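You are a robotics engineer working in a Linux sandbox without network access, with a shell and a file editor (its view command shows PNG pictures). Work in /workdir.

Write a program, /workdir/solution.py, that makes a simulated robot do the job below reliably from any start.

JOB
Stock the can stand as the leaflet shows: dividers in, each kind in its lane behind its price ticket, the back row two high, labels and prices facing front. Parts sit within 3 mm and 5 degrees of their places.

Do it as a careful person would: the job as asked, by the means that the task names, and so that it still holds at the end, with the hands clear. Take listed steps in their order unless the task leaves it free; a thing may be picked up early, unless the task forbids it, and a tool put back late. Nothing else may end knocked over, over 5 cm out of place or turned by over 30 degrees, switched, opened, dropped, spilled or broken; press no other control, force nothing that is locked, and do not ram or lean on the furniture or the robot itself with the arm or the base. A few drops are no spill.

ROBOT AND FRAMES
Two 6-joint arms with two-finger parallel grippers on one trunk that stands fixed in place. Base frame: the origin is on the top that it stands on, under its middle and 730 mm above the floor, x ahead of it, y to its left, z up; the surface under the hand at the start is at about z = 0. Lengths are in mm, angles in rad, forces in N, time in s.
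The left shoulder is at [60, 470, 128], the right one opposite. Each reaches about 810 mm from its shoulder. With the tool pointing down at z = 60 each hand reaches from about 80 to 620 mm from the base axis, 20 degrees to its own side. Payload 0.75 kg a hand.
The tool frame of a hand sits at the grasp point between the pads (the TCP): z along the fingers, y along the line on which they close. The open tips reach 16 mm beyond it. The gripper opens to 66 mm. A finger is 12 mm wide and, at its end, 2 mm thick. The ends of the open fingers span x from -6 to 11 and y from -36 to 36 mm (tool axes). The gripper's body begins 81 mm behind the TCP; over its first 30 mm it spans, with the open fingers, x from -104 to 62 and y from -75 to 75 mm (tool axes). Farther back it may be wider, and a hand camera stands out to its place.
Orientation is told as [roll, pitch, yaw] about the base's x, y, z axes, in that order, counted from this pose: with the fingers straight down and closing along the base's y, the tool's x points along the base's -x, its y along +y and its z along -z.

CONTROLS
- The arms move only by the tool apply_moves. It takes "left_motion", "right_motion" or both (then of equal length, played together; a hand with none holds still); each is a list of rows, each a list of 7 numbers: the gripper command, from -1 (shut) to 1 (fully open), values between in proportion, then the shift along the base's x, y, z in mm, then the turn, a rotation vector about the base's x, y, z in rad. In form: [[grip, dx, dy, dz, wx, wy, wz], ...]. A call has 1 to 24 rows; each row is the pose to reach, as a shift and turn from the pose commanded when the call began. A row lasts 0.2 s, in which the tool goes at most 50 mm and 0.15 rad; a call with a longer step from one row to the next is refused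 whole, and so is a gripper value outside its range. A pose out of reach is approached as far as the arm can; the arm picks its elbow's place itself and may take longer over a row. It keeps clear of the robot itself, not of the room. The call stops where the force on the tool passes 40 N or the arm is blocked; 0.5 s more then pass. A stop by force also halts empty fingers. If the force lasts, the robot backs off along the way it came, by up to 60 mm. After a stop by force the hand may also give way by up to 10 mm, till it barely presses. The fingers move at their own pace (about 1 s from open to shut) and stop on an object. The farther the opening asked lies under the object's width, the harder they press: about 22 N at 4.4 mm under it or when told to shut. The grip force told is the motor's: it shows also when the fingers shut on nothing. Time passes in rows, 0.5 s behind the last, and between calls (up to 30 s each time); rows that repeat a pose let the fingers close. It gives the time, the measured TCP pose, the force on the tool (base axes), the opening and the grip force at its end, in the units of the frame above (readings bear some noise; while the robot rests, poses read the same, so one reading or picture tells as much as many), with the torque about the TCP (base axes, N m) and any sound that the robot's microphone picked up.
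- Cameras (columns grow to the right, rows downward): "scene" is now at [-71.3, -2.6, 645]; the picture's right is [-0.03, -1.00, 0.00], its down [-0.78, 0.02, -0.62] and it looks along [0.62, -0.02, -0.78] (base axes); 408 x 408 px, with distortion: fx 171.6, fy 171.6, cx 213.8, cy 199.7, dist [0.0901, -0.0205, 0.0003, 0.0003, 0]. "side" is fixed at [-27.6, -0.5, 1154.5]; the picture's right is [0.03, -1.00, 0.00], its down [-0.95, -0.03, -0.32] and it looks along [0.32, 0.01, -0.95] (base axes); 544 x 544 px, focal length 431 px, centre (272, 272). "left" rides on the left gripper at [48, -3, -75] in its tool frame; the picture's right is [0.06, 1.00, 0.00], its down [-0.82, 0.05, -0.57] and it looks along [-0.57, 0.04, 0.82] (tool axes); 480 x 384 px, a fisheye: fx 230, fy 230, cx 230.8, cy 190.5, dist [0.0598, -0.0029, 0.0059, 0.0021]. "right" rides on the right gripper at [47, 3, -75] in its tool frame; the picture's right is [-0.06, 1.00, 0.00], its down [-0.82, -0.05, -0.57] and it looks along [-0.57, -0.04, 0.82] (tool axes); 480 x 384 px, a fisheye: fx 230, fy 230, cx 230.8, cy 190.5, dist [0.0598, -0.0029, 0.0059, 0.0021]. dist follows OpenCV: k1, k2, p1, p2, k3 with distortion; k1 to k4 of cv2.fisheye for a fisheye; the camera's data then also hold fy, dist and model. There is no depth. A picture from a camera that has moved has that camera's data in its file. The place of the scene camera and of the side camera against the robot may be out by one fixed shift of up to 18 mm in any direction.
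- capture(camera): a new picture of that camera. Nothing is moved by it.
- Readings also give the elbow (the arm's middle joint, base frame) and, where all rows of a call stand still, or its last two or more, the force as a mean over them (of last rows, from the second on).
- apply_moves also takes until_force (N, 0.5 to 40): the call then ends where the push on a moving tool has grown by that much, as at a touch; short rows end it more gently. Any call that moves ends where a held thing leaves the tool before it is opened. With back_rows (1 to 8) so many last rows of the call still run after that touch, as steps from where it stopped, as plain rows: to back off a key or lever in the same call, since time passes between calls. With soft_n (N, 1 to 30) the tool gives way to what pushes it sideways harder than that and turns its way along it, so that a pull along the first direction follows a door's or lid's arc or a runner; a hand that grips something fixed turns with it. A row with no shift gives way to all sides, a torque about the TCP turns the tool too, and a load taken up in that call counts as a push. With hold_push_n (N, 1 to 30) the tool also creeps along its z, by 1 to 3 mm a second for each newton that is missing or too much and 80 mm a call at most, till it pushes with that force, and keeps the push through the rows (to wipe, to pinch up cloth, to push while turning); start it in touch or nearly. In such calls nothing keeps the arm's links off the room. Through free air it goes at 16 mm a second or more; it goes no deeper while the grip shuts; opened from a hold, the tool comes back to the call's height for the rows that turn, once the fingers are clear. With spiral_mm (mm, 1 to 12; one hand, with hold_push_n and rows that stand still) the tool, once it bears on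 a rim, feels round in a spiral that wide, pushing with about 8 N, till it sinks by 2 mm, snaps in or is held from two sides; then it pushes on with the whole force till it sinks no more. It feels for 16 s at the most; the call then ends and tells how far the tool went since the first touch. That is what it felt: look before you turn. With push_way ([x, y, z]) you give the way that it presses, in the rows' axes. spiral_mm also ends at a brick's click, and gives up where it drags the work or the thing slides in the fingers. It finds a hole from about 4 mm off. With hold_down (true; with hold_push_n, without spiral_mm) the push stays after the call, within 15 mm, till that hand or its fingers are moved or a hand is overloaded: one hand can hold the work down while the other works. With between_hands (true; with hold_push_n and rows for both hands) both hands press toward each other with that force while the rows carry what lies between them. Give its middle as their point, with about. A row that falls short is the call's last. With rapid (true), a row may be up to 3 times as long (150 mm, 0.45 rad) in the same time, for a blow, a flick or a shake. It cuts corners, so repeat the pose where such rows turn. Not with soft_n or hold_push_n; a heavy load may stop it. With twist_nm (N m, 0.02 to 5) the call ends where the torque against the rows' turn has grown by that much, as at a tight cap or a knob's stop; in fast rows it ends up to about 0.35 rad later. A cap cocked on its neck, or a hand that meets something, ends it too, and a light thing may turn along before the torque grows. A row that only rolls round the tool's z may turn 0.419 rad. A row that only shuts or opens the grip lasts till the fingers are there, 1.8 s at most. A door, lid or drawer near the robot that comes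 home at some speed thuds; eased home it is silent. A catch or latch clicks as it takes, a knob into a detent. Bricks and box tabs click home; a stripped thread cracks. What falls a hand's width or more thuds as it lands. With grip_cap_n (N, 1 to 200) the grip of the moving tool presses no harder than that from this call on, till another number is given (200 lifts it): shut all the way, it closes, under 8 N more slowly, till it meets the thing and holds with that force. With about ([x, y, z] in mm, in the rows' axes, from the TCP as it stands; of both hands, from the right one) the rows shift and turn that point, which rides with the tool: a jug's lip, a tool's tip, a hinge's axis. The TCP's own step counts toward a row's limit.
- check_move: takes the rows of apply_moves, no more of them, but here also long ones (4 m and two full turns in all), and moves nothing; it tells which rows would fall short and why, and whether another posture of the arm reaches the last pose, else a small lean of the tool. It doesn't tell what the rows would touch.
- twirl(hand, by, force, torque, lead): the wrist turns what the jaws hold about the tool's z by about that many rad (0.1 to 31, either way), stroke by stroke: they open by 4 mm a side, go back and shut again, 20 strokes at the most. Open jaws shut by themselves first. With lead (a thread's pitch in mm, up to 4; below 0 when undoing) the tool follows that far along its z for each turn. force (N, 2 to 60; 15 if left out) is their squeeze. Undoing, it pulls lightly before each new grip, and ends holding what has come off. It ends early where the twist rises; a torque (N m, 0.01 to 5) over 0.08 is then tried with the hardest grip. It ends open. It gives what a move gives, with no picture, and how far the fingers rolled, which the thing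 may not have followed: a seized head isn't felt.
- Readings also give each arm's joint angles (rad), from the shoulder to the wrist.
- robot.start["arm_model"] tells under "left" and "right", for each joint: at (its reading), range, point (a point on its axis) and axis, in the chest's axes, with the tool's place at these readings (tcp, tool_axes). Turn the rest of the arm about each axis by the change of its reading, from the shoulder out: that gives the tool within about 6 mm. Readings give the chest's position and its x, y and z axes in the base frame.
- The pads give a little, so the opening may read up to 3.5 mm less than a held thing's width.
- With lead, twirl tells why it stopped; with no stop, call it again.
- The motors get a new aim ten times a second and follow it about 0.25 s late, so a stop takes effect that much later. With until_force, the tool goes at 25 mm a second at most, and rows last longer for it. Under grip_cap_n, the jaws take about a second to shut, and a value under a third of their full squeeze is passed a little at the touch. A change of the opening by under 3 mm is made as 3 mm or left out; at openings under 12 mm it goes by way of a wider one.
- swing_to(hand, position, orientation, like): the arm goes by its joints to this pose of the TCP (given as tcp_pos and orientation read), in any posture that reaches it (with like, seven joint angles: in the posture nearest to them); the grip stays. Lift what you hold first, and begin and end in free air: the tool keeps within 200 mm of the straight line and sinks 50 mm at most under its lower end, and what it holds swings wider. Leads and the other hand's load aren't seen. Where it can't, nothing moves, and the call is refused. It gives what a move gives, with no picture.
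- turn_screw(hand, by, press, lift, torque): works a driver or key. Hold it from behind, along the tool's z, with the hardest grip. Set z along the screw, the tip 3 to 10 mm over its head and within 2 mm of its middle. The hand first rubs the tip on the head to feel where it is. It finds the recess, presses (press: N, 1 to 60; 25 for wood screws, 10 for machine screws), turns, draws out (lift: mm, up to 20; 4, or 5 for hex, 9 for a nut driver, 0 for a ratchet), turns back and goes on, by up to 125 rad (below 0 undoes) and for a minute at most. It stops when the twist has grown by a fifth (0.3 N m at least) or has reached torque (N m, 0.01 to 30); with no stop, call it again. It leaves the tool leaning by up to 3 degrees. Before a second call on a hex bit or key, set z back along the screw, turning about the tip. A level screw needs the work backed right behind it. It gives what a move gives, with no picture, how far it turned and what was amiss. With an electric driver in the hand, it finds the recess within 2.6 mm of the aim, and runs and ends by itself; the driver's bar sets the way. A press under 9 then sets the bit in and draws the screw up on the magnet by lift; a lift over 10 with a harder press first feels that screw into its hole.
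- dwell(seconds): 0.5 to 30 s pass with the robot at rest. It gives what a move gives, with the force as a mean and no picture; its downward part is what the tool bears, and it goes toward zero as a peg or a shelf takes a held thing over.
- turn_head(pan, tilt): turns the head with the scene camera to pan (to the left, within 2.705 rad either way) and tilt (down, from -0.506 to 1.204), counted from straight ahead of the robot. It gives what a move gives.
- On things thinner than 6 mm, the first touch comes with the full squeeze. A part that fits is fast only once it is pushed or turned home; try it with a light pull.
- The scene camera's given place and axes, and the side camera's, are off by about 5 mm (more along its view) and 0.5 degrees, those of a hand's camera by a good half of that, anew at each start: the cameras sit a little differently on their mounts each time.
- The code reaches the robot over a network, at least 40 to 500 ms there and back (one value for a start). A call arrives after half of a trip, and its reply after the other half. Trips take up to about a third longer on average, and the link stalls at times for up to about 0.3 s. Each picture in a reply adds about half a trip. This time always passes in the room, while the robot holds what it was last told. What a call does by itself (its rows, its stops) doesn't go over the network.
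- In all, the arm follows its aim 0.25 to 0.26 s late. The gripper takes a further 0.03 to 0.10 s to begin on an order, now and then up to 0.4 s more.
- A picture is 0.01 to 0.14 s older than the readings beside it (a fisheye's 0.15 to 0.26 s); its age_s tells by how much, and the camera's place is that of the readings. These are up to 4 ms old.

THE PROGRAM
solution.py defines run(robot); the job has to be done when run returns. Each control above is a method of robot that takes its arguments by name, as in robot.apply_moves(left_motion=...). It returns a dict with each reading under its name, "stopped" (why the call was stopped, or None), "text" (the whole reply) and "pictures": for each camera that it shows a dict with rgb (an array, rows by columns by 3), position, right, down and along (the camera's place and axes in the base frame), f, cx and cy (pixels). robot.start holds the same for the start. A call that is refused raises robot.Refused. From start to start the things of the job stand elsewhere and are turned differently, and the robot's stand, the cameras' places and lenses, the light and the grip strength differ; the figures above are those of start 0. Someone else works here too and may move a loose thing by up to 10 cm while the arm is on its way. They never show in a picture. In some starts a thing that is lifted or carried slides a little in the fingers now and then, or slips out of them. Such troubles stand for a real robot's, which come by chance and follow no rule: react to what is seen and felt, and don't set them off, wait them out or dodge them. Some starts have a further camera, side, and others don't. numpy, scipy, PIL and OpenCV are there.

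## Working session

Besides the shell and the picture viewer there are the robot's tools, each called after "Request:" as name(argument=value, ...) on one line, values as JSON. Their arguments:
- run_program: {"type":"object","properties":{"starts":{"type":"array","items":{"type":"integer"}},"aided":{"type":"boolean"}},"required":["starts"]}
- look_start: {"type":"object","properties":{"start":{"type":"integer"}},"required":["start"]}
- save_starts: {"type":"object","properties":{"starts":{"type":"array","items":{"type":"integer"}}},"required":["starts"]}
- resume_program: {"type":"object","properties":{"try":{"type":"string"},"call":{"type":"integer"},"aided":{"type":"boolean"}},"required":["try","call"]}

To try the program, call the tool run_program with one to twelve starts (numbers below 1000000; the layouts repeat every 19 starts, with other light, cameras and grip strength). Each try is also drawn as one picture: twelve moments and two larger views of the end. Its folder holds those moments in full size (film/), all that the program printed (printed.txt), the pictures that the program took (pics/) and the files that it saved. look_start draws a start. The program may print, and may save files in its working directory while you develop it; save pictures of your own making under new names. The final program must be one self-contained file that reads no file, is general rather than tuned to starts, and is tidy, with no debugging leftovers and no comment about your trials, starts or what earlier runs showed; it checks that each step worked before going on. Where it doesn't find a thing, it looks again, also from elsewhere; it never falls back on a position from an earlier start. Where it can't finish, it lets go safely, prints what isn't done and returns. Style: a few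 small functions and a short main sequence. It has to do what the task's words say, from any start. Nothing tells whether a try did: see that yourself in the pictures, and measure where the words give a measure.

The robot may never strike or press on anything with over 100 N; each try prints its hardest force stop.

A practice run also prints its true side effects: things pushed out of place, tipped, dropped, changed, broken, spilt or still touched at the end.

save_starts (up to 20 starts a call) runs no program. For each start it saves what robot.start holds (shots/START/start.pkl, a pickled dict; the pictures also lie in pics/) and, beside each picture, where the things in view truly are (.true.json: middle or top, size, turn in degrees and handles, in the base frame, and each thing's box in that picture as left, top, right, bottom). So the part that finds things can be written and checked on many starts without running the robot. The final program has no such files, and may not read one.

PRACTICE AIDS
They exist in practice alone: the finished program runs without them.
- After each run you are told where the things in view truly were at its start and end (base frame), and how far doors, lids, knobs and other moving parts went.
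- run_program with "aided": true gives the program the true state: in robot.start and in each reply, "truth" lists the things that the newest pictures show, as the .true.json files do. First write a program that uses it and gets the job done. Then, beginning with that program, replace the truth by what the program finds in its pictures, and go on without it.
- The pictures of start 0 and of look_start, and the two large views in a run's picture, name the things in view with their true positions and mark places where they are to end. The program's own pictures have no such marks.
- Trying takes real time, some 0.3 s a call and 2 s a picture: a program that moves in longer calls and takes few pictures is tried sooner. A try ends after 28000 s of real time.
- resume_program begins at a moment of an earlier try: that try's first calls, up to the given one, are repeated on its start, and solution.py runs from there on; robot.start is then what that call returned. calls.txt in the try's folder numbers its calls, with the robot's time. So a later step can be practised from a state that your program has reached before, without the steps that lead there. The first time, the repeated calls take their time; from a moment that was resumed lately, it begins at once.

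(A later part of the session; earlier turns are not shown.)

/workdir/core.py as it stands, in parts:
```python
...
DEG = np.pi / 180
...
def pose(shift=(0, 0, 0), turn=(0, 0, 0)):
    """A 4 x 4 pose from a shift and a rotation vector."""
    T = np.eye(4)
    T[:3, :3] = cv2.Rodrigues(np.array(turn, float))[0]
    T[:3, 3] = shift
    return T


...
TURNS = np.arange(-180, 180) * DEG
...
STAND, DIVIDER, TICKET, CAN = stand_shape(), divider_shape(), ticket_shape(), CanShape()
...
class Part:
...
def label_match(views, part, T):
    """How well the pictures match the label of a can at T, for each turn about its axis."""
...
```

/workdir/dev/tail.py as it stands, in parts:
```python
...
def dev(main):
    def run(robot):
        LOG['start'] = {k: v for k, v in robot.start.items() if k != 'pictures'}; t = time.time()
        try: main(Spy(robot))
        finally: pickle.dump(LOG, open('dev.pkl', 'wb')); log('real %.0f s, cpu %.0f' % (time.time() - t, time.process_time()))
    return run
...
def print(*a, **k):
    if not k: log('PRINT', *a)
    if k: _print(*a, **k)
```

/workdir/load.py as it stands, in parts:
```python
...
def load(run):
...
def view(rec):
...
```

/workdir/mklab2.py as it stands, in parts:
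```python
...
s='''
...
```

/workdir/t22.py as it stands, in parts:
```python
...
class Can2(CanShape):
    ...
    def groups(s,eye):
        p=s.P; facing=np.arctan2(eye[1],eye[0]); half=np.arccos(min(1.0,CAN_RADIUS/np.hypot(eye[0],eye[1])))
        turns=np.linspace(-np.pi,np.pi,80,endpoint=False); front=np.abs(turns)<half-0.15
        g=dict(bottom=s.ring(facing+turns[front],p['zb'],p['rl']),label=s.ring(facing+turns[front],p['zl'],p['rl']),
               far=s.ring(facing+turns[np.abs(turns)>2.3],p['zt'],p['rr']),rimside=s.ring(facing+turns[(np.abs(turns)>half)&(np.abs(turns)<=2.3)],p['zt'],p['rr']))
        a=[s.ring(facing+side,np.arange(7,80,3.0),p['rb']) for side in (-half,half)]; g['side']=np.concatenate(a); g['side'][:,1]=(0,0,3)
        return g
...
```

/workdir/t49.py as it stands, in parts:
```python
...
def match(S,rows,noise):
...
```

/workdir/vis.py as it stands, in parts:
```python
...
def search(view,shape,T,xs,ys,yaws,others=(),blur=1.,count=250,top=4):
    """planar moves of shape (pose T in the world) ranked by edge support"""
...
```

```bash
cd /workdir && cat dev/tail.py dev/m2.py && cat lg sm
```

```text
# ================= dev logging
import pickle, time, sys, os
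np.set_printoptions(precision=1, suppress=True, linewidth=170)
LOG = dict(views=[], moves=[]); LF = open('dev.txt', 'w'); CLOCK = [0, 0]
def log(*a): print(f'[{CLOCK[1]} {CLOCK[0]:.0f}s]', *a, file=LF, flush=True)
def d6(v): return np.r_[v[:3], np.degrees(v[3:])]
class Spy:
    def __init__(s, r): s.r = r; s.start = r.start; s.Refused = r.Refused; s.truth = r.start.get('truth')
    def __getattr__(s, n):
        def f(**k):
            r = getattr(s.r, n)(**k); CLOCK[1] += 1; CLOCK[0] = r.get('clock', CLOCK[0]); s.truth = r.get('truth', s.truth)
            if n == 'capture':
                p = r['pictures'][k['camera']]; LOG['views'].append(dict(pic={a: b for a, b in p.items() if a != 'rgb'}, cam=k['camera'], truth=r.get('truth'), call=CLOCK[1], fits=[]))
            elif n == 'check_move': log('  check_move', 'no clear posture' not in r['text'])
            else:
                s.last = r
                if r.get('stopped') or any(w in r['text'] for w in ('sound', 'short', 'heard', 'left the')): log('TEXT', [l for l in r['text'].split('\n') if not l.startswith(('left_', 'right_', 'chest', 'head', 'clock')) and 'allow a turn' not in l])
            return r
        return f
_look, _locate, _command, _capture = Scene.look, locate, Arm.command, Scene.capture
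def shape_name(s): return {id(STAND): 'STAND', id(CAN): 'CAN', id(DIVIDER): 'DIVIDER', id(TICKET): 'TICKET'}.get(id(s), 'FINGERS')
def capture(self, camera):
    v = _capture(self, camera); v.rec = LOG['views'][-1]; v.rec['pose'] = v.pose
    v.rec['around'] = [(shape_name(s), P, g, getattr(k, 'colour', None)) for k, s, P, g in v.around]
    return v
def look(self, arm, *a, **k):
    before = arm.tips; v = _look(self, arm, *a, **k)
    v.rec.update(pose=v.pose, mount=arm.mount, opening=arm.opening, state=self.state.copy(), q=arm.q, held=arm.held and (shape_name(arm.held.shape), arm.hold, arm.held.colour))
    log('look', arm.name, 'sure' if v.sure else 'UNSURE', 'sup %.2f amt %.0f' % (v.fit.support, v.fit.amount), 'bias', d6(six(arm.bias)), 'jump', d6(gap(before, arm.tips)))
    return v
def locate(view, shape, prior, spread, *a, **k):
    f = _locate(view, shape, prior, spread, *a, **k)
    if hasattr(view, 'rec'): view.rec['fits'].append(dict(shape=shape_name(shape), cam=view.pose, prior=prior, spread=spread, pose=f.pose, support=f.support, amount=f.amount))
    return f
def command(self, aims, *a, **k):
    q0, lag0 = self.q, self.aim - self.q
    try: _command(self, aims, *a, **k)
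    finally: LOG['moves'].append(dict(arm=self.name, q0=q0, lag0=lag0, aims=aims, q=self.q, held=self.held is not None, call=CLOCK[1], opening=self.opening, force=self.robot.last[self.name + '_contact_force']))
_glide = Arm.glide
def glide(self, *goals, **k):
    _glide(self, *goals, **k); log('  glide', self.name, goals[-1][:3, 3], 'miss', d6(gap(goals[-1], self.tips)), 'op %.1f' % self.opening, 'F', self.robot.last[self.name + '_contact_force'])
Scene.look, Scene.capture, Arm.command, Arm.glide = look, capture, command, glide
def dev(main):
    def run(robot):
        LOG['start'] = {k: v for k, v in robot.start.items() if k != 'pictures'}; t = time.time()
        try: main(Spy(robot))
        finally: pickle.dump(LOG, open('dev.pkl', 'wb')); log('real %.0f s, cpu %.0f' % (time.time() - t, time.process_time()))
    return run
def truth_near(scene, part):
    base = flat(*scene.state[:2], 0, scene.state[2]); c = carry(part.pose, (0, 0, {CAN: 44, DIVIDER: 45, TICKET: 20}[part.shape]))
    ts = [(np.linalg.norm(carry(base, t['centre']) - c), i, t) for i, t in enumerate(scene.robot.truth or [])]
    if not ts or min(ts)[0] > 30: return ''
    t = min(ts)[2]; return 'TRUE %s yaw %d tilt %d z %s' % (np.array(t['centre']), t['yaw'] + 90, t['tilt'], t['foot_top_z'][0])
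def wrapped(name, after=None, before=None):
    f = globals()[name]
    def g(*a, **k):
        if before: before(*a, **k)
        r = f(*a, **k)
        if after: after(r, *a, **k)
        return r
    globals()[name] = g
SC = []
wrapped('plan', after=lambda r, sc, *a: log('NO PLAN', a[0][0]) if not r else log('PLAN', r[0], r[1].name, 'head %.0f tilt %.0f' % (heading_of(r[2]) / DEG, np.arccos(-r[2][2, 2]) / DEG), 'from', d6(six(r[0].pose))[[0, 1, 2, 5]], 'to', d6(six(r[3]))[[0, 1, 2, 5]]))
_relocate = relocate
def relocate(view, *a):
    f = _relocate(view, *a); fs = view.rec['fits']
    if fs[-1]['pose'] is not f.pose: fs[-2:] = fs[-1], fs[-2]
    elif len(fs) > 1 and fs[-2]['prior'] is fs[-1]['prior']: log(' WIDE fit wins over %.2f' % fs[-2]['support'])
    return f
_sight0 = sight
def sight(sc, view, part, *a):
    ok = False
    try: _sight0(sc, view, part, *a); ok = True
    finally: _sight(ok, view, part)
def _sight(r, view, part, *a):
    f = view.rec['fits'][-1]; log(' sight', part, r, 'sup %.2f amt %.0f' % (f['support'], f['amount']), 'tint', tint_counts(view, part.shape, part.colour, f['pose'], part), 'pose', d6(six(f['pose'])), 'step', d6(gap(f['prior'], f['pose'])), truth_near(SC[0], part))
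def _hold(r, sc, arm):
    f = LOG['views'][-1]['fits'][-1]
    log(' hold', 'sup %.2f amt %.0f op %.1f' % (f['support'], f['amount'], arm.opening), 'step', d6(gap(inv(arm.tips) @ f['prior'], inv(arm.tips) @ f['pose'])), 'pose', d6(six(arm.tips @ arm.hold)), truth_near(sc, Part(arm.held.shape, '', arm.tips @ arm.hold)))
wrapped('check_hold', after=_hold); wrapped('watch', after=_hold, before=lambda *a: log('WATCH'))
wrapped('label_turn', after=lambda r, *a, **k: log(' label %.0f match %.2f' % (r / DEG, label_turn.match)))
_survey = survey
def survey(sc, *a):
    try: _survey(sc, *a)
    finally: [log(' found', p, '%.2f' % p.score, d6(six(p.pose))[[0, 1, 2, 5]], 'LYING %s %s' % (carry(p.pose, CAN.middle), p.pose[:3, 2] * 100) if toppled(p.pose) else '') for p in sc.parts if not p.placed]
wrapped('gone', after=lambda r, V, p: r and log('PRINT GONE', p, p.pose[:3, 3]))
for n in 'take', 'put', 'let_go': wrapped(n, before=lambda *a, n=n: log(n.upper()))
def spy_move(name):
    f = getattr(Arm, name)
    def g(self, *a, **k):
        P = self.hold if self.held else np.eye(4); b = self.tips @ P; f(self, *a, **k)
        log('  ' + name, np.round(np.r_[a[0], np.abs(a[1]).max(), a[2]] if name == 'feel' else a[0], 1), 'did', d6(gap(b, self.tips @ P)), 'at', d6(six(self.tips @ P))[:6 if self.held else 3], 'Fz', self.robot.last[self.name + '_contact_force'][2])
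    setattr(Arm, name, g)
for n in 'nudge', 'dip', 'feel': spy_move(n)
wrapped('enter_slot', after=lambda r, sc, arm, *a: log('ENTER', arm.held, r))
wrapped('work_down', after=lambda r, arm, *a: log('WORK', r))
_print = print
def print(*a, **k):
    if not k: log('PRINT', *a)
    if k: _print(*a, **k)
_run = run
_Scene_init = Scene.__init__
def _init(self, robot): _Scene_init(self, robot); SC.append(self)
Scene.__init__ = _init
wrapped('fill', before=lambda sc, place, parts: log('=====', parts[0], place[:3, 3]))
wrapped('rescue', before=lambda sc, p: log('STANDUP', p, carry(p.pose, CAN.middle), p.pose[:3, 2] * 100), after=lambda r, sc, p: log('STOOD', r, p, truth_near(sc, p)))
wrapped('nest', after=lambda r, sc, arm, t: log('NEST', arm.held, r, d6(gap(t, arm.tips @ arm.hold))))
wrapped('review', before=lambda *a: log('REVIEW')); wrapped('withdraw', before=lambda *a: log('WITHDRAW'))
wrapped('glimpse', after=lambda r, view, part, s: _sight('glimpse', view, part))
def main(robot):
    try: _run(robot)
    finally: LOG['state'] = SC[0].state; LOG['parts'] = [(p.shape.name, p.colour, p.pose, p.placed) for p in SC[0].parts]
run = dev(main)
#!/bin/bash
# lg run from to [exclude regex] [width]
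awk -F'[][ ]' -v a=$2 -v b=$3 '$2>=a && $2<=b' runs/$1/dev.txt | grep -Ev "${4:-look}" | sed -E 's/ +/ /g; s/\[ /[/g; s/ [0-9]+s\]/]/' | cut -c1-${5:-150}
#!/bin/bash
# sm RUN : one-line-per-event summary
for d in runs/$1_*; do echo "## $d $(tail -1 $d/dev.txt)"; grep -E "PRINT|=====|TEXT|NEST" $d/dev.txt | awk '/=====/{cur=$4" "$5" "$6$7$8$9$10; sub(/\[/,"",cur); split($0,a,"[][]"); n=split(a[4],b," "); cur=$4" "$5"@"int(b[1])","int(b[3]); next} /NEST/{if($6=="True")next} {sub(/ [0-9]+s\]/,"]"); print "  " substr($0,1,'${2:-110}') " <" cur ">"}'; done
```

```bash
cd /workdir && ./lg 032_start60 300 350 | cut -c1-220; cat t71.py; ls runs | tail -30
```

```text
[300] hold sup 0.65 amt 139 op 52.1 step [-0.3 -0.3 0.1 0.2 -0. -0.1] pose [137.8 -326.8 38.2 0.3 -0.4 -16.7] TRUE [384. -357. 82.] yaw -16 tilt 0 z 3
[300] label 0 match 0.75
[300] PUT
[302] glide right [131.1 33.7 185.7] miss [0.7 1.1 -3.3 -0.1 0.1 0.1] op 52.1 F [1.4, 3.8, 2.2]
[303] hold sup 0.67 amt 139 op 52.1 step [0.6 -0.2 -0.1 0.1 0.4 -0. ] pose [130.9 34.6 120.1 -0.4 0.5 0.3] TRUE [377. 4. 164.] yaw 0 tilt 1 z 119.0
[304] glide right [131.2 33.8 169.9] miss [-0.2 -0.6 3. -0.1 -0.1 -0.2] op 52.1 F [-1.0, -1.1, -6.9]
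[305] glide right [131.2 33.8 122.9] miss [-0.5 0.6 1. 0.4 -0.1 -0. ] op 52.1 F [-4.4, -6.6, -3.6]
[306] hold sup 0.68 amt 126 op 52.1 step [-0. -0.4 -0.3 0.3 -0.1 -0.1] pose [131.7 35. 61. 0.4 -0.4 -0.2] TRUE [377. 5. 104.] yaw 0 tilt 0 z 60.0
[307] nudge [-0.2 -0.8] did [-1.1 -1.7 -1.8 -0.6 0.3 0.5] at [130.6 33.3 59.2 -0.2 -0.1 0.3] Fz -2.0
[308] nudge [0.7 0.7] did [1.8 1.2 -0.2 0.3 -0.2 -0.4] at [132.4 34.4 59. 0.1 -0.4 -0.1] Fz -0.1
[309] nudge [-0.8 -0.3] did [-0.6 -0.9 -0.4 -0.3 0.1 -0. ] at [131.8 33.5 58.6 -0.3 -0.2 -0.1] Fz -3.4
[310] dip 7.7 did [-0.5 0.5 -4.6 -0.1 0.3 -0. ] at [131.3 34. 54. -0.4 0.1 -0.1] Fz 0.9
[310] LET_GO
[312] glide right [131.4 34.6 154.9] miss [-0.1 -0.3 1.3 0.1 -0. -0.2] op 62.0 F [4.1, 4.2, -0.9]
[314] glide right [101.1 -17.9 162.9] miss [-1. -0.8 0.1 -0. 0.3 -0.1] op 66.0 F [-0.7, -0.3, -4.9]
[315] sight yellow can True sup 0.71 amt 76 tint [61 68] pose [131.8 35. 53. 0. -0. -0.1] step [0.5 0.9 0.1 0. -0. -0. ] TRUE [377. 4. 97.] yaw 0 tilt
[315] label 0 match 0.64
[315] ===== red can [131.4 -34.1 52.9]
[315] PLAN red can left head -90 tilt 35 from [57.3 376.3 5.7 -6. ] to [131.4 -34.1 52.9 0. ]
[316] glide right [5.7 -331.3 260. ] miss [-0.2 0.7 -0.7 0.1 -0.2 0.1] op 66.0 F [2.8, 2.3, -0.6]
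[317] glide left [63.3 436.1 115.7] miss [-0.2 -0.2 -1.8 0.3 -0.1 -0.5] op 66.0 F [-0.5, 0.3, 1.8]
[318] sight red can True sup 0.63 amt 58 tint [31 36] pose [57.5 375. 4.6 -0.1 -0.3 -6. ] step [0.2 -1.3 -1.1 0. 0. 0. ] TRUE [304. 346. 48.] yaw -7 t
[318] label 0 match 0.76
[318] TAKE
[319] glide left [57. 375.2 104.7] miss [1.3 1.3 2. 0.1 -0.4 0.1] op 66.0 F [0.4, -1.2, -0.9]
[320] sight red can True sup 0.60 amt 100 tint [51 61] pose [57.4 375.2 3.5 -0.1 -0.2 -6. ] step [-0.1 0.2 -1. 0. 0.1 0. ] TRUE [304. 346. 48.] yaw -7
[322] glide left [57.2 375.3 66.5] miss [0.5 -0.8 -1.9 0. 0.1 -0.2] op 62.0 F [-1.9, -0.4, 0.3]
[324] glide left [57.7 374.6 97.6] miss [-0.4 1.3 0.1 0.2 -0.2 -0.1] op 52.5 F [5.4, 0.2, -4.4]
[325] hold sup 0.68 amt 120 op 52.5 step [-0.9 0. 0.1 0. -0.1 -0. ] pose [56.8 375.9 37.3 0. 0.2 -6.2] TRUE [304. 347. 81.] yaw -7 tilt 0 z 37.0
[325] label 0 match 1.09
[325] PUT
[327] glide left [131.4 -34. 183.6] miss [0.2 0.4 -3.8 0.5 0.4 0.3] op 52.1 F [-3.8, 5.7, -2.5]
[328] hold sup 0.62 amt 131 op 52.1 step [1.4 -0.1 1.4 0.1 -0.1 -0. ] pose [130.6 -32.8 117.5 0.4 0.5 0.2] TRUE [377. -63. 161.] yaw -5 tilt 1 z 116.0
[329] glide left [131.5 -34.5 169.5] miss [1.5 -0.7 3.9 -0.3 -0.3 0.3] op 52.1 F [5.5, -7.8, -3.1]
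[330] dip 3.1 did [-0.3 0.9 -7.7 0.5 0.1 -0.1] at [133.1 -34.2 103.1 0.2 -0.2 0.2] Fz -6.0
[331] dip -3.0 did [-0.1 -1. 5.2 -0.7 -0.2 -0.1] at [132.9 -35.2 108.3 -0.5 -0.4 0.1] Fz 1.4
[332] nudge [-1.3 1. ] did [-2. 1.6 0.9 0.4 0.4 -0.1] at [130.9 -33.6 109.2 -0.1 -0. -0. ] Fz -5.8
[333] glide left [131.5 -34.5 122.5] miss [0.1 -0.7 -2.5 0.1 0. -0.2] op 52.1 F [-2.9, 4.5, -0.7]
[334] hold sup 0.63 amt 69 op 52.1 step [-0.2 -0. 0.3 0.1 -0.1 -0. ] pose [132.1 -35.2 57. 0. -0. -0.1] TRUE [377. -64. 101.] yaw -5 tilt 0 z 57.0
[335] nudge [-0.5 0.9] did [-0.4 1.1 -0.8 0.3 0.3 0.3] at [131.7 -34.1 56.2 0.3 0.3 0.2] Fz -2.2
[336] dip 5.3 did [0.5 -0.4 -2.7 -0.1 0. -0. ] at [132.2 -34.5 53.4 0.2 0.3 0.2] Fz 1.0
[336] LET_GO
[338] glide left [132.6 -34.6 154.9] miss [-1.6 0.4 1.2 -0.3 -0.1 -0.3] op 62.4 F [0.8, -1.7, -3.2]
[340] glide left [132. 25.5 162.9] miss [0. 0.6 2.4 -0.1 -0.1 0. ] op 66.0 F [5.8, -7.3, 0.8]
[341] sight red can True sup 0.73 amt 52 tint [20 22] pose [132.1 -35.4 52.9 -0. 0. 0.2] step [-0.1 -0.9 0. -0. 0. -0. ] TRUE [377. -64. 97.] yaw -5 t
[341] label 0 match 0.20
[341] ===== green can [131.4 -102.3 52.9]
[341] PLAN green can right head 60 tilt 0 from [132.3 -410.5 5.7 -54. ] to [131.4 -102.3 52.9 0. ]
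[342] glide left [-3.9 388.8 260. ] miss [-0.3 -0.9 -1.2 -0.2 -0.1 0.5] op 66.0 F [1.7, -2.2, 0.5]
[343] glide right [72.5 -416.6 115.7] miss [1.1 0.3 -1.2 0.1 0.1 0.3] op 66.0 F [-3.4, 0.1, -0.6]
[344] sight green can True sup 0.68 amt 87 tint [57 64] pose [131.5 -410.1 5.9 -0.1 -0.2 -54. ] step [-0.8 0.4 0.2 -0. -0. -0. ] TRUE [379. -439. 48.]
[344] label 1 match 0.86
[344] TAKE
[345] glide right [131.4 -409.9 106. ] miss [-0.2 -0.5 -0.3 -0. 0. -0. ] op 66.0 F [-2.0, -1.2, -0.8]
[346] sight green can True sup 0.58 amt 99 tint [17 20] pose [131.9 -410.4 5.9 -0.1 -0.2 -53. ] step [0.4 -0.3 -0. -0. -0. 0. ] TRUE [379. -439. 48.] 
[348] glide right [131.8 -410.2 68.9] miss [-1.3 0.4 -0.1 0.1 0. -0.1] op 62.0 F [-2.4, -1.0, 1.2]
[349] nudge [1.1 -0.4] did [0.9 -0.1 -0.9 -0. -0. 0.1] at [131.3 -409.9 67.9] Fz 0.5
# placing errors of cans (first inspect after let_go), seen and true
from load import *
import re,sys
E=[]
for run in sorted(glob.glob('runs/02[67]_*')):
    L=pickle.load(open(run+'/dev.pkl','rb')); lines=open(run+'/dev.txt').read().split('\n')
    try: b=true_base(L)
    except: continue
    for i,l in enumerate(lines):
        m=re.search(r'PLAN (\w+) can (\w+) head (\S+) tilt (\S+) from \[([^\]]*)\] to \[([^\]]*)\]',l)
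        if m: cur=m
        if l.endswith('LET_GO') and 'cur' in dir():
            nx=next((x for x in lines[i:i+8] if 'sight' in x and ' can ' in x),None); to=np.array(cur[6].split(),float)
            if not nx or to[0]<0 or to[2]>100: continue
            p=np.array(re.search(r'pose \[([^\]]*)',nx)[1].split(),float); t=re.search(r'TRUE \[([^\]]*)',nx)
            at=re.search(r'at \[([^\]]*)',lines[i-1]); at=np.array(at[1].split(),float) if at else p*np.nan
            if not t or np.linalg.norm(p[:2]-to[:2])>10: continue
            t=carry(b,np.array(t[1].split(),float)); R=flat(0,0,0,-float(cur[3])*DEG)[:2,:2]
            E.append(np.r_[cur[2]=='left',float(cur[4]),R@(at[:2]-to[:2]),R@(p[:2]-to[:2]),R@(t[:2]-to[:2]),t[:2]-to[:2]])
E=np.array(E)
for k,g in (('R',E[E[:,0]==0]),('L',E[E[:,0]==1]),('tilt>25',E[E[:,1]>25]),('tilt<25',E[E[:,1]<25])): print(k,len(g),'at/seen/true/true-xy mean',np.nanmean(g[:,2:],0),'sd',np.nanstd(g[:,2:],0),'seen>2:',(np.hypot(g[:,4],g[:,5])>2).sum())
028_start22
028_start23
028_start25
028_start26
028_start28
028_start32
029_start38
029_start39
029_start41
029_start42
029_start43
029_start44
029_start45
029_start46
029_start47
029_start48
030_start19
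030_start22
031_start49
031_start50
031_start51
031_start52
031_start53
031_start54
032_start55
032_start56
032_start57
032_start58
032_start60
032_start61
```

```bash
cd /workdir && cat load.py && cat > t90.py <<'E'
# believed vs true yaw of held cans, per carry
import re,glob,numpy as np
rows=[]
for run in sorted(glob.glob('runs/02[79]_*')+glob.glob('runs/03*_*')):
    cur=None; seq=[]
    def flush():
        if cur and len(seq)>1 and cur[1]=='can':
            e=np.array([s[1] for s in seq]); rows.append((run,cur,seq))
    for l in open(run+'/dev.txt'):
        m=re.search(r'PLAN (\w+) (\w+) (\w+) head (\S+) tilt (\S+)',l)
        if m: flush(); cur=m.groups(); seq=[]
        m=re.match(r'\[(\d+) .*hold sup.*step \[([^\]]*)\] pose \[([^\]]*)\] TRUE \[[^\]]*\] yaw (\S+) tilt (\S+)',l)
        if m and int(m[5])<8:
            p=np.array(m[3].split(),float); seq.append((int(m[1]),round((float(m[4])-p[5]+180)%360-180,1),np.array(m[2].split(),float)))
    flush()
print(len(rows))
first=np.array([r[2][0][1] for r in rows]); last=np.array([r[2][-1][1] for r in rows]); d=np.array([r[2][1][1]-r[2][0][1] for r in rows])
for n,x in (('first',first),('last',last),('carry',d)): print(n,np.percentile(np.abs(x),[50,90,97,99,100]))
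for run,cur,seq in rows:
    if abs(seq[-1][1])>2.6 or abs(seq[1][1]-seq[0][1])>2.4: print(run[5:],cur,[(s[0],s[1]) for s in seq[:3]+seq[-1:]],seq[1][2])
E
python3 t90.py
```

```text
import pickle,glob,cv2,numpy as np,os
import core
from core import *
np.set_printoptions(precision=1,suppress=True,linewidth=170)
SH=dict(STAND=STAND,CAN=CAN,DIVIDER=DIVIDER,TICKET=TICKET)
def load(run):
    L=pickle.load(open(run+'/dev.pkl','rb'))
    fs=sorted([f for f in glob.glob(run+'/pics/*.png') if not os.path.basename(f).startswith('000_')],key=lambda f:int(os.path.basename(f).split('_')[0]))
    fs=fs[len(fs)-len(L['views']):]
    for f,v in zip(fs,L['views']):
        assert v['cam'] in f; v['file']=f
    for cam in 'left','right':
        R=[r for r in L['views'] if 'mount' in r and r['cam']==cam]
        if len(R)>2:
            w=colour_cast([view(r) for r in R[:3]])
            for r in R[3:]: r['white']=w
    return L
def view(rec):
    p=dict(rec['pic']); p['rgb']=cv2.imread(rec['file'])[...,::-1].copy()
    v=View(p,rec.get('white',1.0))
    if rec.get('pose') is not None: v.pose=rec['pose']
    v.around=[((k,i),SH[s],P,g) if s!="STAND" else (STAND,STAND,P,g) for i,(s,P,g,k) in enumerate(rec["around"]) if s in SH]
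    if 'mount' in rec:
        v.in_hand=[('arm',finger_shape(rec['opening']),inv(rec['mount']),1.5)]
        if rec.get('held'): v.in_hand.append(('held',SH[rec['held'][0]],inv(rec['mount'])@rec['held'][1],2.0))
    v.rec=rec
    return v
def draw(v,items,scale=2,flip=True,text=None):
    im=cv2.resize(v.rgb[...,::-1],None,fx=scale,fy=scale,interpolation=cv2.INTER_CUBIC)
    for shape,T,col in items:
        s=shape.edges(v.eye(T))[:,0]
        for u in v.pixels(T,s):
            x,y=((u+.5)*scale-.5).round().astype(int)
            if 0<=x<im.shape[1] and 0<=y<im.shape[0]: im[y,x]=col
    if flip and v.fisheye: im=im[::-1,::-1].copy()
    if text: cv2.putText(im,text,(3,14),cv2.FONT_HERSHEY_SIMPLEX,0.5,(0,255,255),1)
    return im
KINDS={'herring can':'blue','pineapple can':'yellow','tomato paste can':'red','baked beans can':'green'}
def truth_parts(truth,base):
    out=[]
    for t in truth:
        n=t['name']; m=np.array(t['centre'],float); yaw=np.radians(t['yaw']+90)
        if n=='divider': s,k,h=DIVIDER,'white',45
        elif 'ticket' in n: s,k,h=TICKET,n.split()[0],20
        else: s,k,h=CAN,KINDS[n],44
        out.append((s,k,base@flat(m[0],m[1],m[2]-h,yaw)))
    return out
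def base_of(state): return flat(state[0],state[1],0,state[2])
RUNS=['runs/007_start1','runs/007_start9']+[f'runs/008_start{s}' for s in (0,4,10,14,5,7)]
def all_truth(L):
    d={}
    for r in L['views']:
        for t in r['truth'] or []: d[(t['name'],)+tuple(t['centre'])]=t
    return list(d.values())
def true_base(L):
    """base->stand from the true places of seated dividers/tickets"""
    b=base_of(L['state']); xs,ys=[],[]
    for t in all_truth(L):
        c=carry(b,t['centre'])
        if t['name']=='divider' and t['foot_top_z'][0]==8 and t['tilt']==0 and abs(c[0]-91)<9 and abs(c[1])<80:
            ys.append(t['centre'][1]-round(c[1]/PITCH)*PITCH); xs.append(t['centre'][0]-92)
    return flat(-max(xs),-np.median(ys))
384
first [  0.4     1.57   98.808 129.641 168.9  ]
last [  0.3     1.3    98.655 129.275 169.2  ]
carry [0.4   1.3   2.2   2.636 4.9  ]
027_start15 ('yellow', 'can', 'left', '-75', '28') [(908, np.float64(0.6)), (910, np.float64(-1.9)), (913, np.float64(-2.0)), (913, np.float64(-2.0))] [-0.   0.1 -0.1 -0.  -0.1  0. ]
029_start42 ('green', 'can', 'right', '60', '20') [(629, np.float64(1.8)), (631, np.float64(-3.1)), (634, np.float64(-3.0)), (634, np.float64(-3.0))] [ 1.7  0.1  4.8 -0.1 -0.4  0.1]
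029_start46 ('blue', 'can', 'left', '-45', '28') [(662, np.float64(1.6)), (664, np.float64(-0.8)), (666, np.float64(-1.1)), (708, np.float64(-1.0))] [ 0.4 -0.   0.   0.   0.4 -0. ]
031_start49 ('yellow', 'can', 'right', '15', '28') [(564, np.float64(-3.0)), (567, np.float64(0.3)), (570, np.float64(1.0)), (570, np.float64(1.0))] [ 0.6 -0.2  0.1  0.2  0.5 -0.1]
031_start49 ('red', 'can', 'left', '-168', '42') [(668, np.float64(-105.4)), (671, np.float64(-105.4)), (671, np.float64(-105.4))] [0.  0.1 0.  0.1 0.  0.1]
031_start49 ('red', 'can', 'left', '-168', '42') [(849, np.float64(-98.4)), (852, np.float64(-98.4)), (852, np.float64(-98.4))] [0.  0.1 0.  0.1 0.1 0.1]
031_start49 ('red', 'can', 'left', '-168', '42') [(1042, np.float64(-99.2)), (1046, np.float64(-98.9)), (1046, np.float64(-98.9))] [-0.1  0.   0.   0.1 -0.1  0.1]
031_start49 ('red', 'can', 'left', '-168', '42') [(1231, np.float64(-100.4)), (1234, np.float64(-100.3)), (1234, np.float64(-100.3))] [0.4 0.2 0.5 0.1 0.4 0.1]
031_start49 ('red', 'can', 'left', '-168', '50') [(1419, np.float64(-49.2)), (1422, np.float64(-49.0)), (1422, np.float64(-49.0))] [-0.7 -0.2  0.4  0.  -0.1  0. ]
031_start49 ('red', 'can', 'right', '-156', '42') [(1603, np.float64(120.6)), (1606, np.float64(120.9)), (1606, np.float64(120.9))] [-0.1  0.3 -0.1 -0.1 -0.1 -0.1]
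031_start52 ('blue', 'can', 'left', '-180', '50') [(477, np.float64(-121.2)), (480, np.float64(-121.1)), (480, np.float64(-121.1))] [ 0.1 -0.1 -0.3  0.1 -0.1  0.1]
031_start53 ('green', 'can', 'left', '-213', '50') [(695, np.float64(151.0)), (701, np.float64(151.2)), (701, np.float64(151.2))] [ 0.  -0.   0.   0.1  0.   0.1]
031_start53 ('blue', 'can', 'left', '-180', '42') [(916, np.float64(-135.7)), (919, np.float64(-135.5)), (919, np.float64(-135.5))] [-0.2  0.3 -0.3 -0.2 -0.2 -0.1]
031_start53 ('blue', 'can', 'left', '-204', '42') [(1121, np.float64(26.3)), (1125, np.float64(25.8)), (1125, np.float64(25.8))] [-0.1  0.4 -0.2 -0.1 -0.1 -0.1]
031_start53 ('blue', 'can', 'right', '-180', '42') [(1288, np.float64(81.2)), (1294, np.float64(80.7)), (1294, np.float64(80.7))] [ 0.9 -0.   2.  -0.1  1.1 -0.1]
031_start53 ('blue', 'can', 'right', '-168', '50') [(1471, np.float64(67.0)), (1475, np.float64(67.1)), (1475, np.float64(67.1))] [-0.  -0.1 -0.   0.1 -0.   0.2]
031_start53 ('blue', 'can', 'right', '-168', '42') [(1544, np.float64(60.2)), (1548, np.float64(60.0)), (1548, np.float64(60.0))] [-0.1  0.1 -0.1  0.  -0.2  0. ]
031_start54 ('blue', 'can', 'left', '0', '35') [(568, np.float64(55.7)), (571, np.float64(55.0)), (571, np.float64(55.0))] [-0.1 -0.5  0.   0.4 -0.  -0.2]
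031_start54 ('blue', 'can', 'right', '-180', '35') [(689, np.float64(53.6)), (692, np.float64(53.0)), (692, np.float64(53.0))] [-0.1 -0.1 -0.1 -0.1 -0.1 -0.1]
031_start54 ('red', 'can', 'right', '60', '20') [(826, np.float64(0.1)), (835, np.float64(-2.3)), (842, np.float64(-2.7)), (962, np.float64(-2.7))] [-16.4   0.4 -21.8   0.    0.1  -0. ]
031_start54 ('red', 'can', 'left', '-168', '50') [(1134, np.float64(-128.4)), (1140, np.float64(-128.0)), (1140, np.float64(-128.0))] [-0.1  0.1 -0.2  0.1 -0.1  0.1]
032_start55 ('green', 'can', 'right', '-180', '50') [(611, np.float64(125.8)), (614, np.float64(126.1)), (614, np.float64(126.1))] [-0.1 -0.3  0.5  0.1  1.   0.1]
032_start56 ('red', 'can', 'left', '-180', '42') [(766, np.float64(-152.8)), (769, np.float64(-152.8)), (769, np.float64(-152.8))] [ 0.   0.3  0.1 -0.1  0.  -0.1]
032_start58 ('yellow', 'can', 'right', '0', '58') [(420, np.float64(-83.2)), (423, np.float64(-83.2)), (423, np.float64(-83.2))] [-0.1 -0.   0.1  0.  -0.  -0. ]
032_start58 ('yellow', 'can', 'right', '-180', '42') [(812, np.float64(-168.9)), (815, np.float64(-169.2)), (815, np.float64(-169.2))] [ 0.1 -0.  -0.1 -0.1  0.1 -0.1]
032_start58 ('red', 'can', 'left', '-75', '35') [(895, np.float64(1.1)), (898, np.float64(4.8)), (901, np.float64(4.3)), (901, np.float64(4.3))] [ 4.3  0.6  5.5 -0.3  0.   0.2]
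032_start60 ('red', 'can', 'left', '-90', '35') [(325, np.float64(-0.8)), (328, np.float64(-5.2)), (334, np.float64(-4.9)), (334, np.float64(-4.9))] [ 1.4 -0.1  1.4  0.1 -0.1 -0. ]
032_start60 ('blue', 'can', 'left', '-180', '50') [(440, np.float64(19.8)), (444, np.float64(20.1)), (444, np.float64(20.1))] [ 0.  -0.   0.1  0.   0.   0. ]
032_start60 ('blue', 'can', 'right', '-180', '42') [(578, np.float64(60.9)), (581, np.float64(60.7)), (581, np.float64(60.7))] [ 1.7  0.4  1.7 -0.1  2.1 -0.1]
032_start61 ('red', 'can', 'right', '-180', '50') [(785, np.float64(120.8)), (790, np.float64(121.1)), (790, np.float64(121.1))] [ 0.3 -0.3 -0.5 -0.  -0.7 -0. ]
```

```bash
cd /workdir && cat > t91.py <<'E'
# label reading in the hand at each check_hold, against the truth
from load import *
import re,sys
out=[]
for run in sorted(glob.glob('runs/029_*')+glob.glob('runs/032_*')):
    L=load(run); byc={r['call']:r for r in L['views']}; cur=None; n=0
    for l in open(run+'/dev.txt'):
        m=re.search(r'PLAN (\w+) (\w+) (\w+) head (\S+) tilt (\S+) from \[([^\]]*)\] to \[([^\]]*)\]',l)
        if m: cur=m.groups(); n=0
        m=re.match(r'\[(\d+) .*hold sup.*step \[([^\]]*)\] pose \[([^\]]*)\] TRUE \[[^\]]*\] yaw (\S+) tilt (\S+)',l)
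        if m and cur[1]=='can' and int(m[5])<8 and n<4:
            p=np.array(m[3].split(),float); e=(float(m[4])-p[5]+180)%360-180; n+=1
            if abs(e)>10: continue
            r=byc[int(m[1])]; v=view(r); T=pose(p[:3],p[3:]*DEG); part=Part(CAN,cur[0],T)
            v.in_hand=v.in_hand[:1]
            mt=label_match([v],part,T); near=np.abs(TURNS)<12*DEG
            i=np.where(near,mt,-9).argmax(); a,b,c=mt[i-1:i+2]; sub=0.5*(a-c)/min(a-2*b+c,-1e-9)
            out.append((run[5:],int(m[1]),cur[0],cur[2],float(cur[3]),float(cur[4]),float(cur[6].split()[2]),n,e,TURNS[i]/DEG+np.clip(sub,-1,1),b,mt.max()))
pickle.dump(out,open('t91.pkl','wb'))
E
time python3 t91.py && python3 - <<'E'
import pickle,numpy as np
np.set_printoptions(precision=2,suppress=True,linewidth=170)
o=pickle.load(open('/workdir/t91.pkl','rb'))
for n in 1,2,3,4:
    r=[x for x in o if x[7]==n]; d=np.array([x[9]-x[8] for x in r]); m=np.array([x[10] for x in r]); e=np.array([x[8] for x in r])
    print(n,len(r),'belief err',np.percentile(abs(e),[50,90,99,100]),'label err',np.percentile(abs(d),[50,90,99,100]),'match',np.percentile(m,[0,5,25,50]), 'err if m>.56',np.percentile(abs(d[m>.56]),[50,90,99,100]))
for x in o:
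    if abs(x[9]-x[8])>2.2 or abs(x[8])>2.6: print(*[round(y,2) if isinstance(y,float) else y for y in x])
E
```

```text
1 187 belief err [0.4 1.1 2.1 2.4] label err [ 0.35  9.78 11.4  12.  ] match [0.   0.   0.63 0.83] err if m>.56 [0.28 0.73 1.1  1.18]
2 172 belief err [0.2  1.09 3.59 5.2 ] label err [ 0.28  4.55 11.83 12.3 ] match [0.   0.   0.7  0.84] err if m>.56 [0.24 0.65 1.   1.65]
3 172 belief err [0.2  1.09 3.38 4.9 ] label err [ 0.31  9.52 11.93 12.  ] match [0.   0.   0.65 0.82] err if m>.56 [0.28 0.7  1.01 1.15]
4 42 belief err [0.15 0.99 1.53 1.9 ] label err [0.28 0.61 1.27 1.57] match [0.15 0.67 0.79 0.84] err if m>.56 [0.29 0.62 1.28 1.57]
029_start38 518 red left -45.0 0.0 0.0 1 0.0 -11.0 0.0 0.0
029_start39 548 red left -30.0 0.0 0.0 1 0.0 -11.0 0.0 0.0
029_start39 550 red left -30.0 0.0 0.0 2 -0.8 -11.0 0.0 0.0
029_start39 553 red left -30.0 0.0 0.0 3 -0.1 -11.0 0.0 0.0
029_start41 419 green right 60.0 0.0 52.9 1 0.0 -11.0 0.0 0.0
029_start41 421 green right 60.0 0.0 52.9 2 -0.2 -11.0 0.0 0.0
029_start41 425 green right 60.0 0.0 52.9 3 -0.9 -11.0 0.0 0.0
029_start41 581 red left -45.0 0.0 0.0 1 0.0 -11.0 0.0 0.0
029_start41 583 red left -45.0 0.0 0.0 2 0.3 -11.0 0.0 0.0
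029_start41 586 red left -45.0 0.0 0.0 3 0.0 -11.0 0.0 0.0
029_start42 631 green right 60.0 20.0 17.4 2 -3.1 -3.47 0.88 0.88
029_start42 634 green right 60.0 20.0 17.4 3 -3.0 -3.44 0.88 0.88
029_start43 404 green right 60.0 0.0 52.9 1 -1.3 -11.0 0.0 0.0
029_start43 406 green right 60.0 0.0 52.9 2 -0.9 -11.0 0.0 0.0
029_start43 410 green right 60.0 0.0 52.9 3 -1.1 -11.0 0.0 0.0
029_start43 484 red left -75.0 35.0 17.4 3 -1.3 1.03 0.13 0.5
029_start45 405 green right 60.0 0.0 52.9 1 -1.0 -11.0 0.0 0.0
029_start45 407 green right 60.0 0.0 52.9 2 -0.2 -11.0 0.0 0.0
029_start45 410 green right 60.0 0.0 52.9 3 -0.3 -11.0 0.0 0.0
029_start46 569 red left -30.0 0.0 0.0 1 -0.1 -11.0 0.0 0.0
029_start46 571 red left -30.0 0.0 0.0 2 -0.6 -11.0 0.0 0.0
029_start46 574 red left -30.0 0.0 0.0 3 -0.1 -11.0 0.0 0.0
029_start46 641 blue left -15.0 0.0 0.0 1 -0.9 -11.0 0.0 0.0
029_start46 643 blue left -15.0 0.0 0.0 2 -0.7 -11.0 0.0 0.0
029_start46 646 blue left -15.0 0.0 0.0 3 -0.9 -11.0 0.0 0.0
029_start47 586 red left -45.0 0.0 0.0 1 0.0 -11.0 0.0 0.0
029_start47 588 red left -45.0 0.0 0.0 2 0.2 -11.0 0.0 0.0
029_start47 591 red left -45.0 0.0 0.0 3 -0.2 -11.0 0.0 0.0
029_start48 367 green right 60.0 0.0 52.9 1 0.9 3.89 0.01 0.02
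032_start55 786 red left 0.0 0.0 0.0 1 0.3 -11.0 0.0 0.0
032_start55 843 red left -30.0 0.0 0.0 1 1.0 -11.0 0.0 0.0
032_start55 845 red left -30.0 0.0 0.0 2 0.9 -11.0 0.0 0.0
032_start55 848 red left -30.0 0.0 0.0 3 0.9 -11.0 0.0 0.0
032_start55 926 blue left -105.0 0.0 0.0 1 0.3 -11.0 0.0 0.0
032_start55 928 blue left -105.0 0.0 0.0 2 1.3 -11.0 0.0 0.0
032_start55 932 blue left -105.0 0.0 0.0 3 0.8 -11.0 0.0 0.0
032_start56 706 red left -30.0 0.0 0.0 1 0.2 -11.0 0.0 0.0
032_start56 827 red left 15.0 0.0 0.0 1 1.0 -11.0 0.0 0.0
032_start56 830 red left 15.0 0.0 0.0 2 0.8 -11.0 0.0 0.0
032_start56 833 red left 15.0 0.0 0.0 3 1.0 -11.0 0.0 0.0
032_start56 1243 blue left -30.0 0.0 0.0 1 -0.8 -11.0 0.0 0.0
032_start56 1245 blue left -30.0 0.0 0.0 2 -0.9 -11.0 0.0 0.0
032_start56 1248 blue left -30.0 0.0 0.0 3 -0.8 -11.0 0.0 0.0
032_start57 829 red left -45.0 0.0 0.0 1 0.1 -11.0 0.0 0.0
032_start57 831 red left -45.0 0.0 0.0 2 0.4 -11.0 0.0 0.0
032_start57 835 red left -45.0 0.0 0.0 3 -0.3 -11.0 0.0 0.0
032_start58 898 red left -75.0 35.0 17.4 2 4.8 4.72 0.91 0.91
032_start58 901 red left -75.0 35.0 17.4 3 4.3 3.65 0.88 0.88
032_start58 1021 blue left 30.0 0.0 17.4 1 0.0 -11.0 0.0 0.0
032_start58 1023 blue left 30.0 0.0 17.4 2 0.1 -11.0 0.0 0.0
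032_start58 1027 blue left 30.0 0.0 17.4 3 0.1 -11.0 0.0 0.0
032_start58 1075 red left -30.0 0.0 0.0 1 0.1 -11.0 0.0 0.0
032_start58 1077 red left -30.0 0.0 0.0 2 0.1 -11.0 0.0 0.0
032_start58 1080 red left -30.0 0.0 0.0 3 -0.2 -11.0 0.0 0.0
032_start60 328 red left -90.0 35.0 52.9 2 -5.2 -4.74 0.9 0.9
032_start60 334 red left -90.0 35.0 52.9 3 -4.9 -11.0 0.0 0.0
032_start60 352 green right 60.0 0.0 52.9 1 -1.1 -11.0 0.0 0.0
032_start60 354 green right 60.0 0.0 52.9 2 -1.2 -11.0 0.0 0.0
032_start60 359 green right 60.0 0.0 52.9 3 -0.7 -11.0 0.0 0.0
032_start60 1034 blue left -90.0 0.0 0.0 2 -0.8 4.08 0.06 0.07
032_start60 1038 blue left -90.0 0.0 0.0 3 -1.0 4.66 0.06 0.06
032_start61 588 red left -75.0 35.0 17.4 3 0.0 12.0 0.16 0.43
032_start61 905 blue left -90.0 0.0 0.0 1 0.0 -11.0 0.0 0.0
032_start61 907 blue left -90.0 0.0 0.0 2 -0.2 -11.0 0.0 0.0
032_start61 910 blue left -90.0 0.0 0.0 3 0.1 -11.0 0.0 0.0
real	0m28.645s
user	0m50.160s
sys	0m2.390s
```

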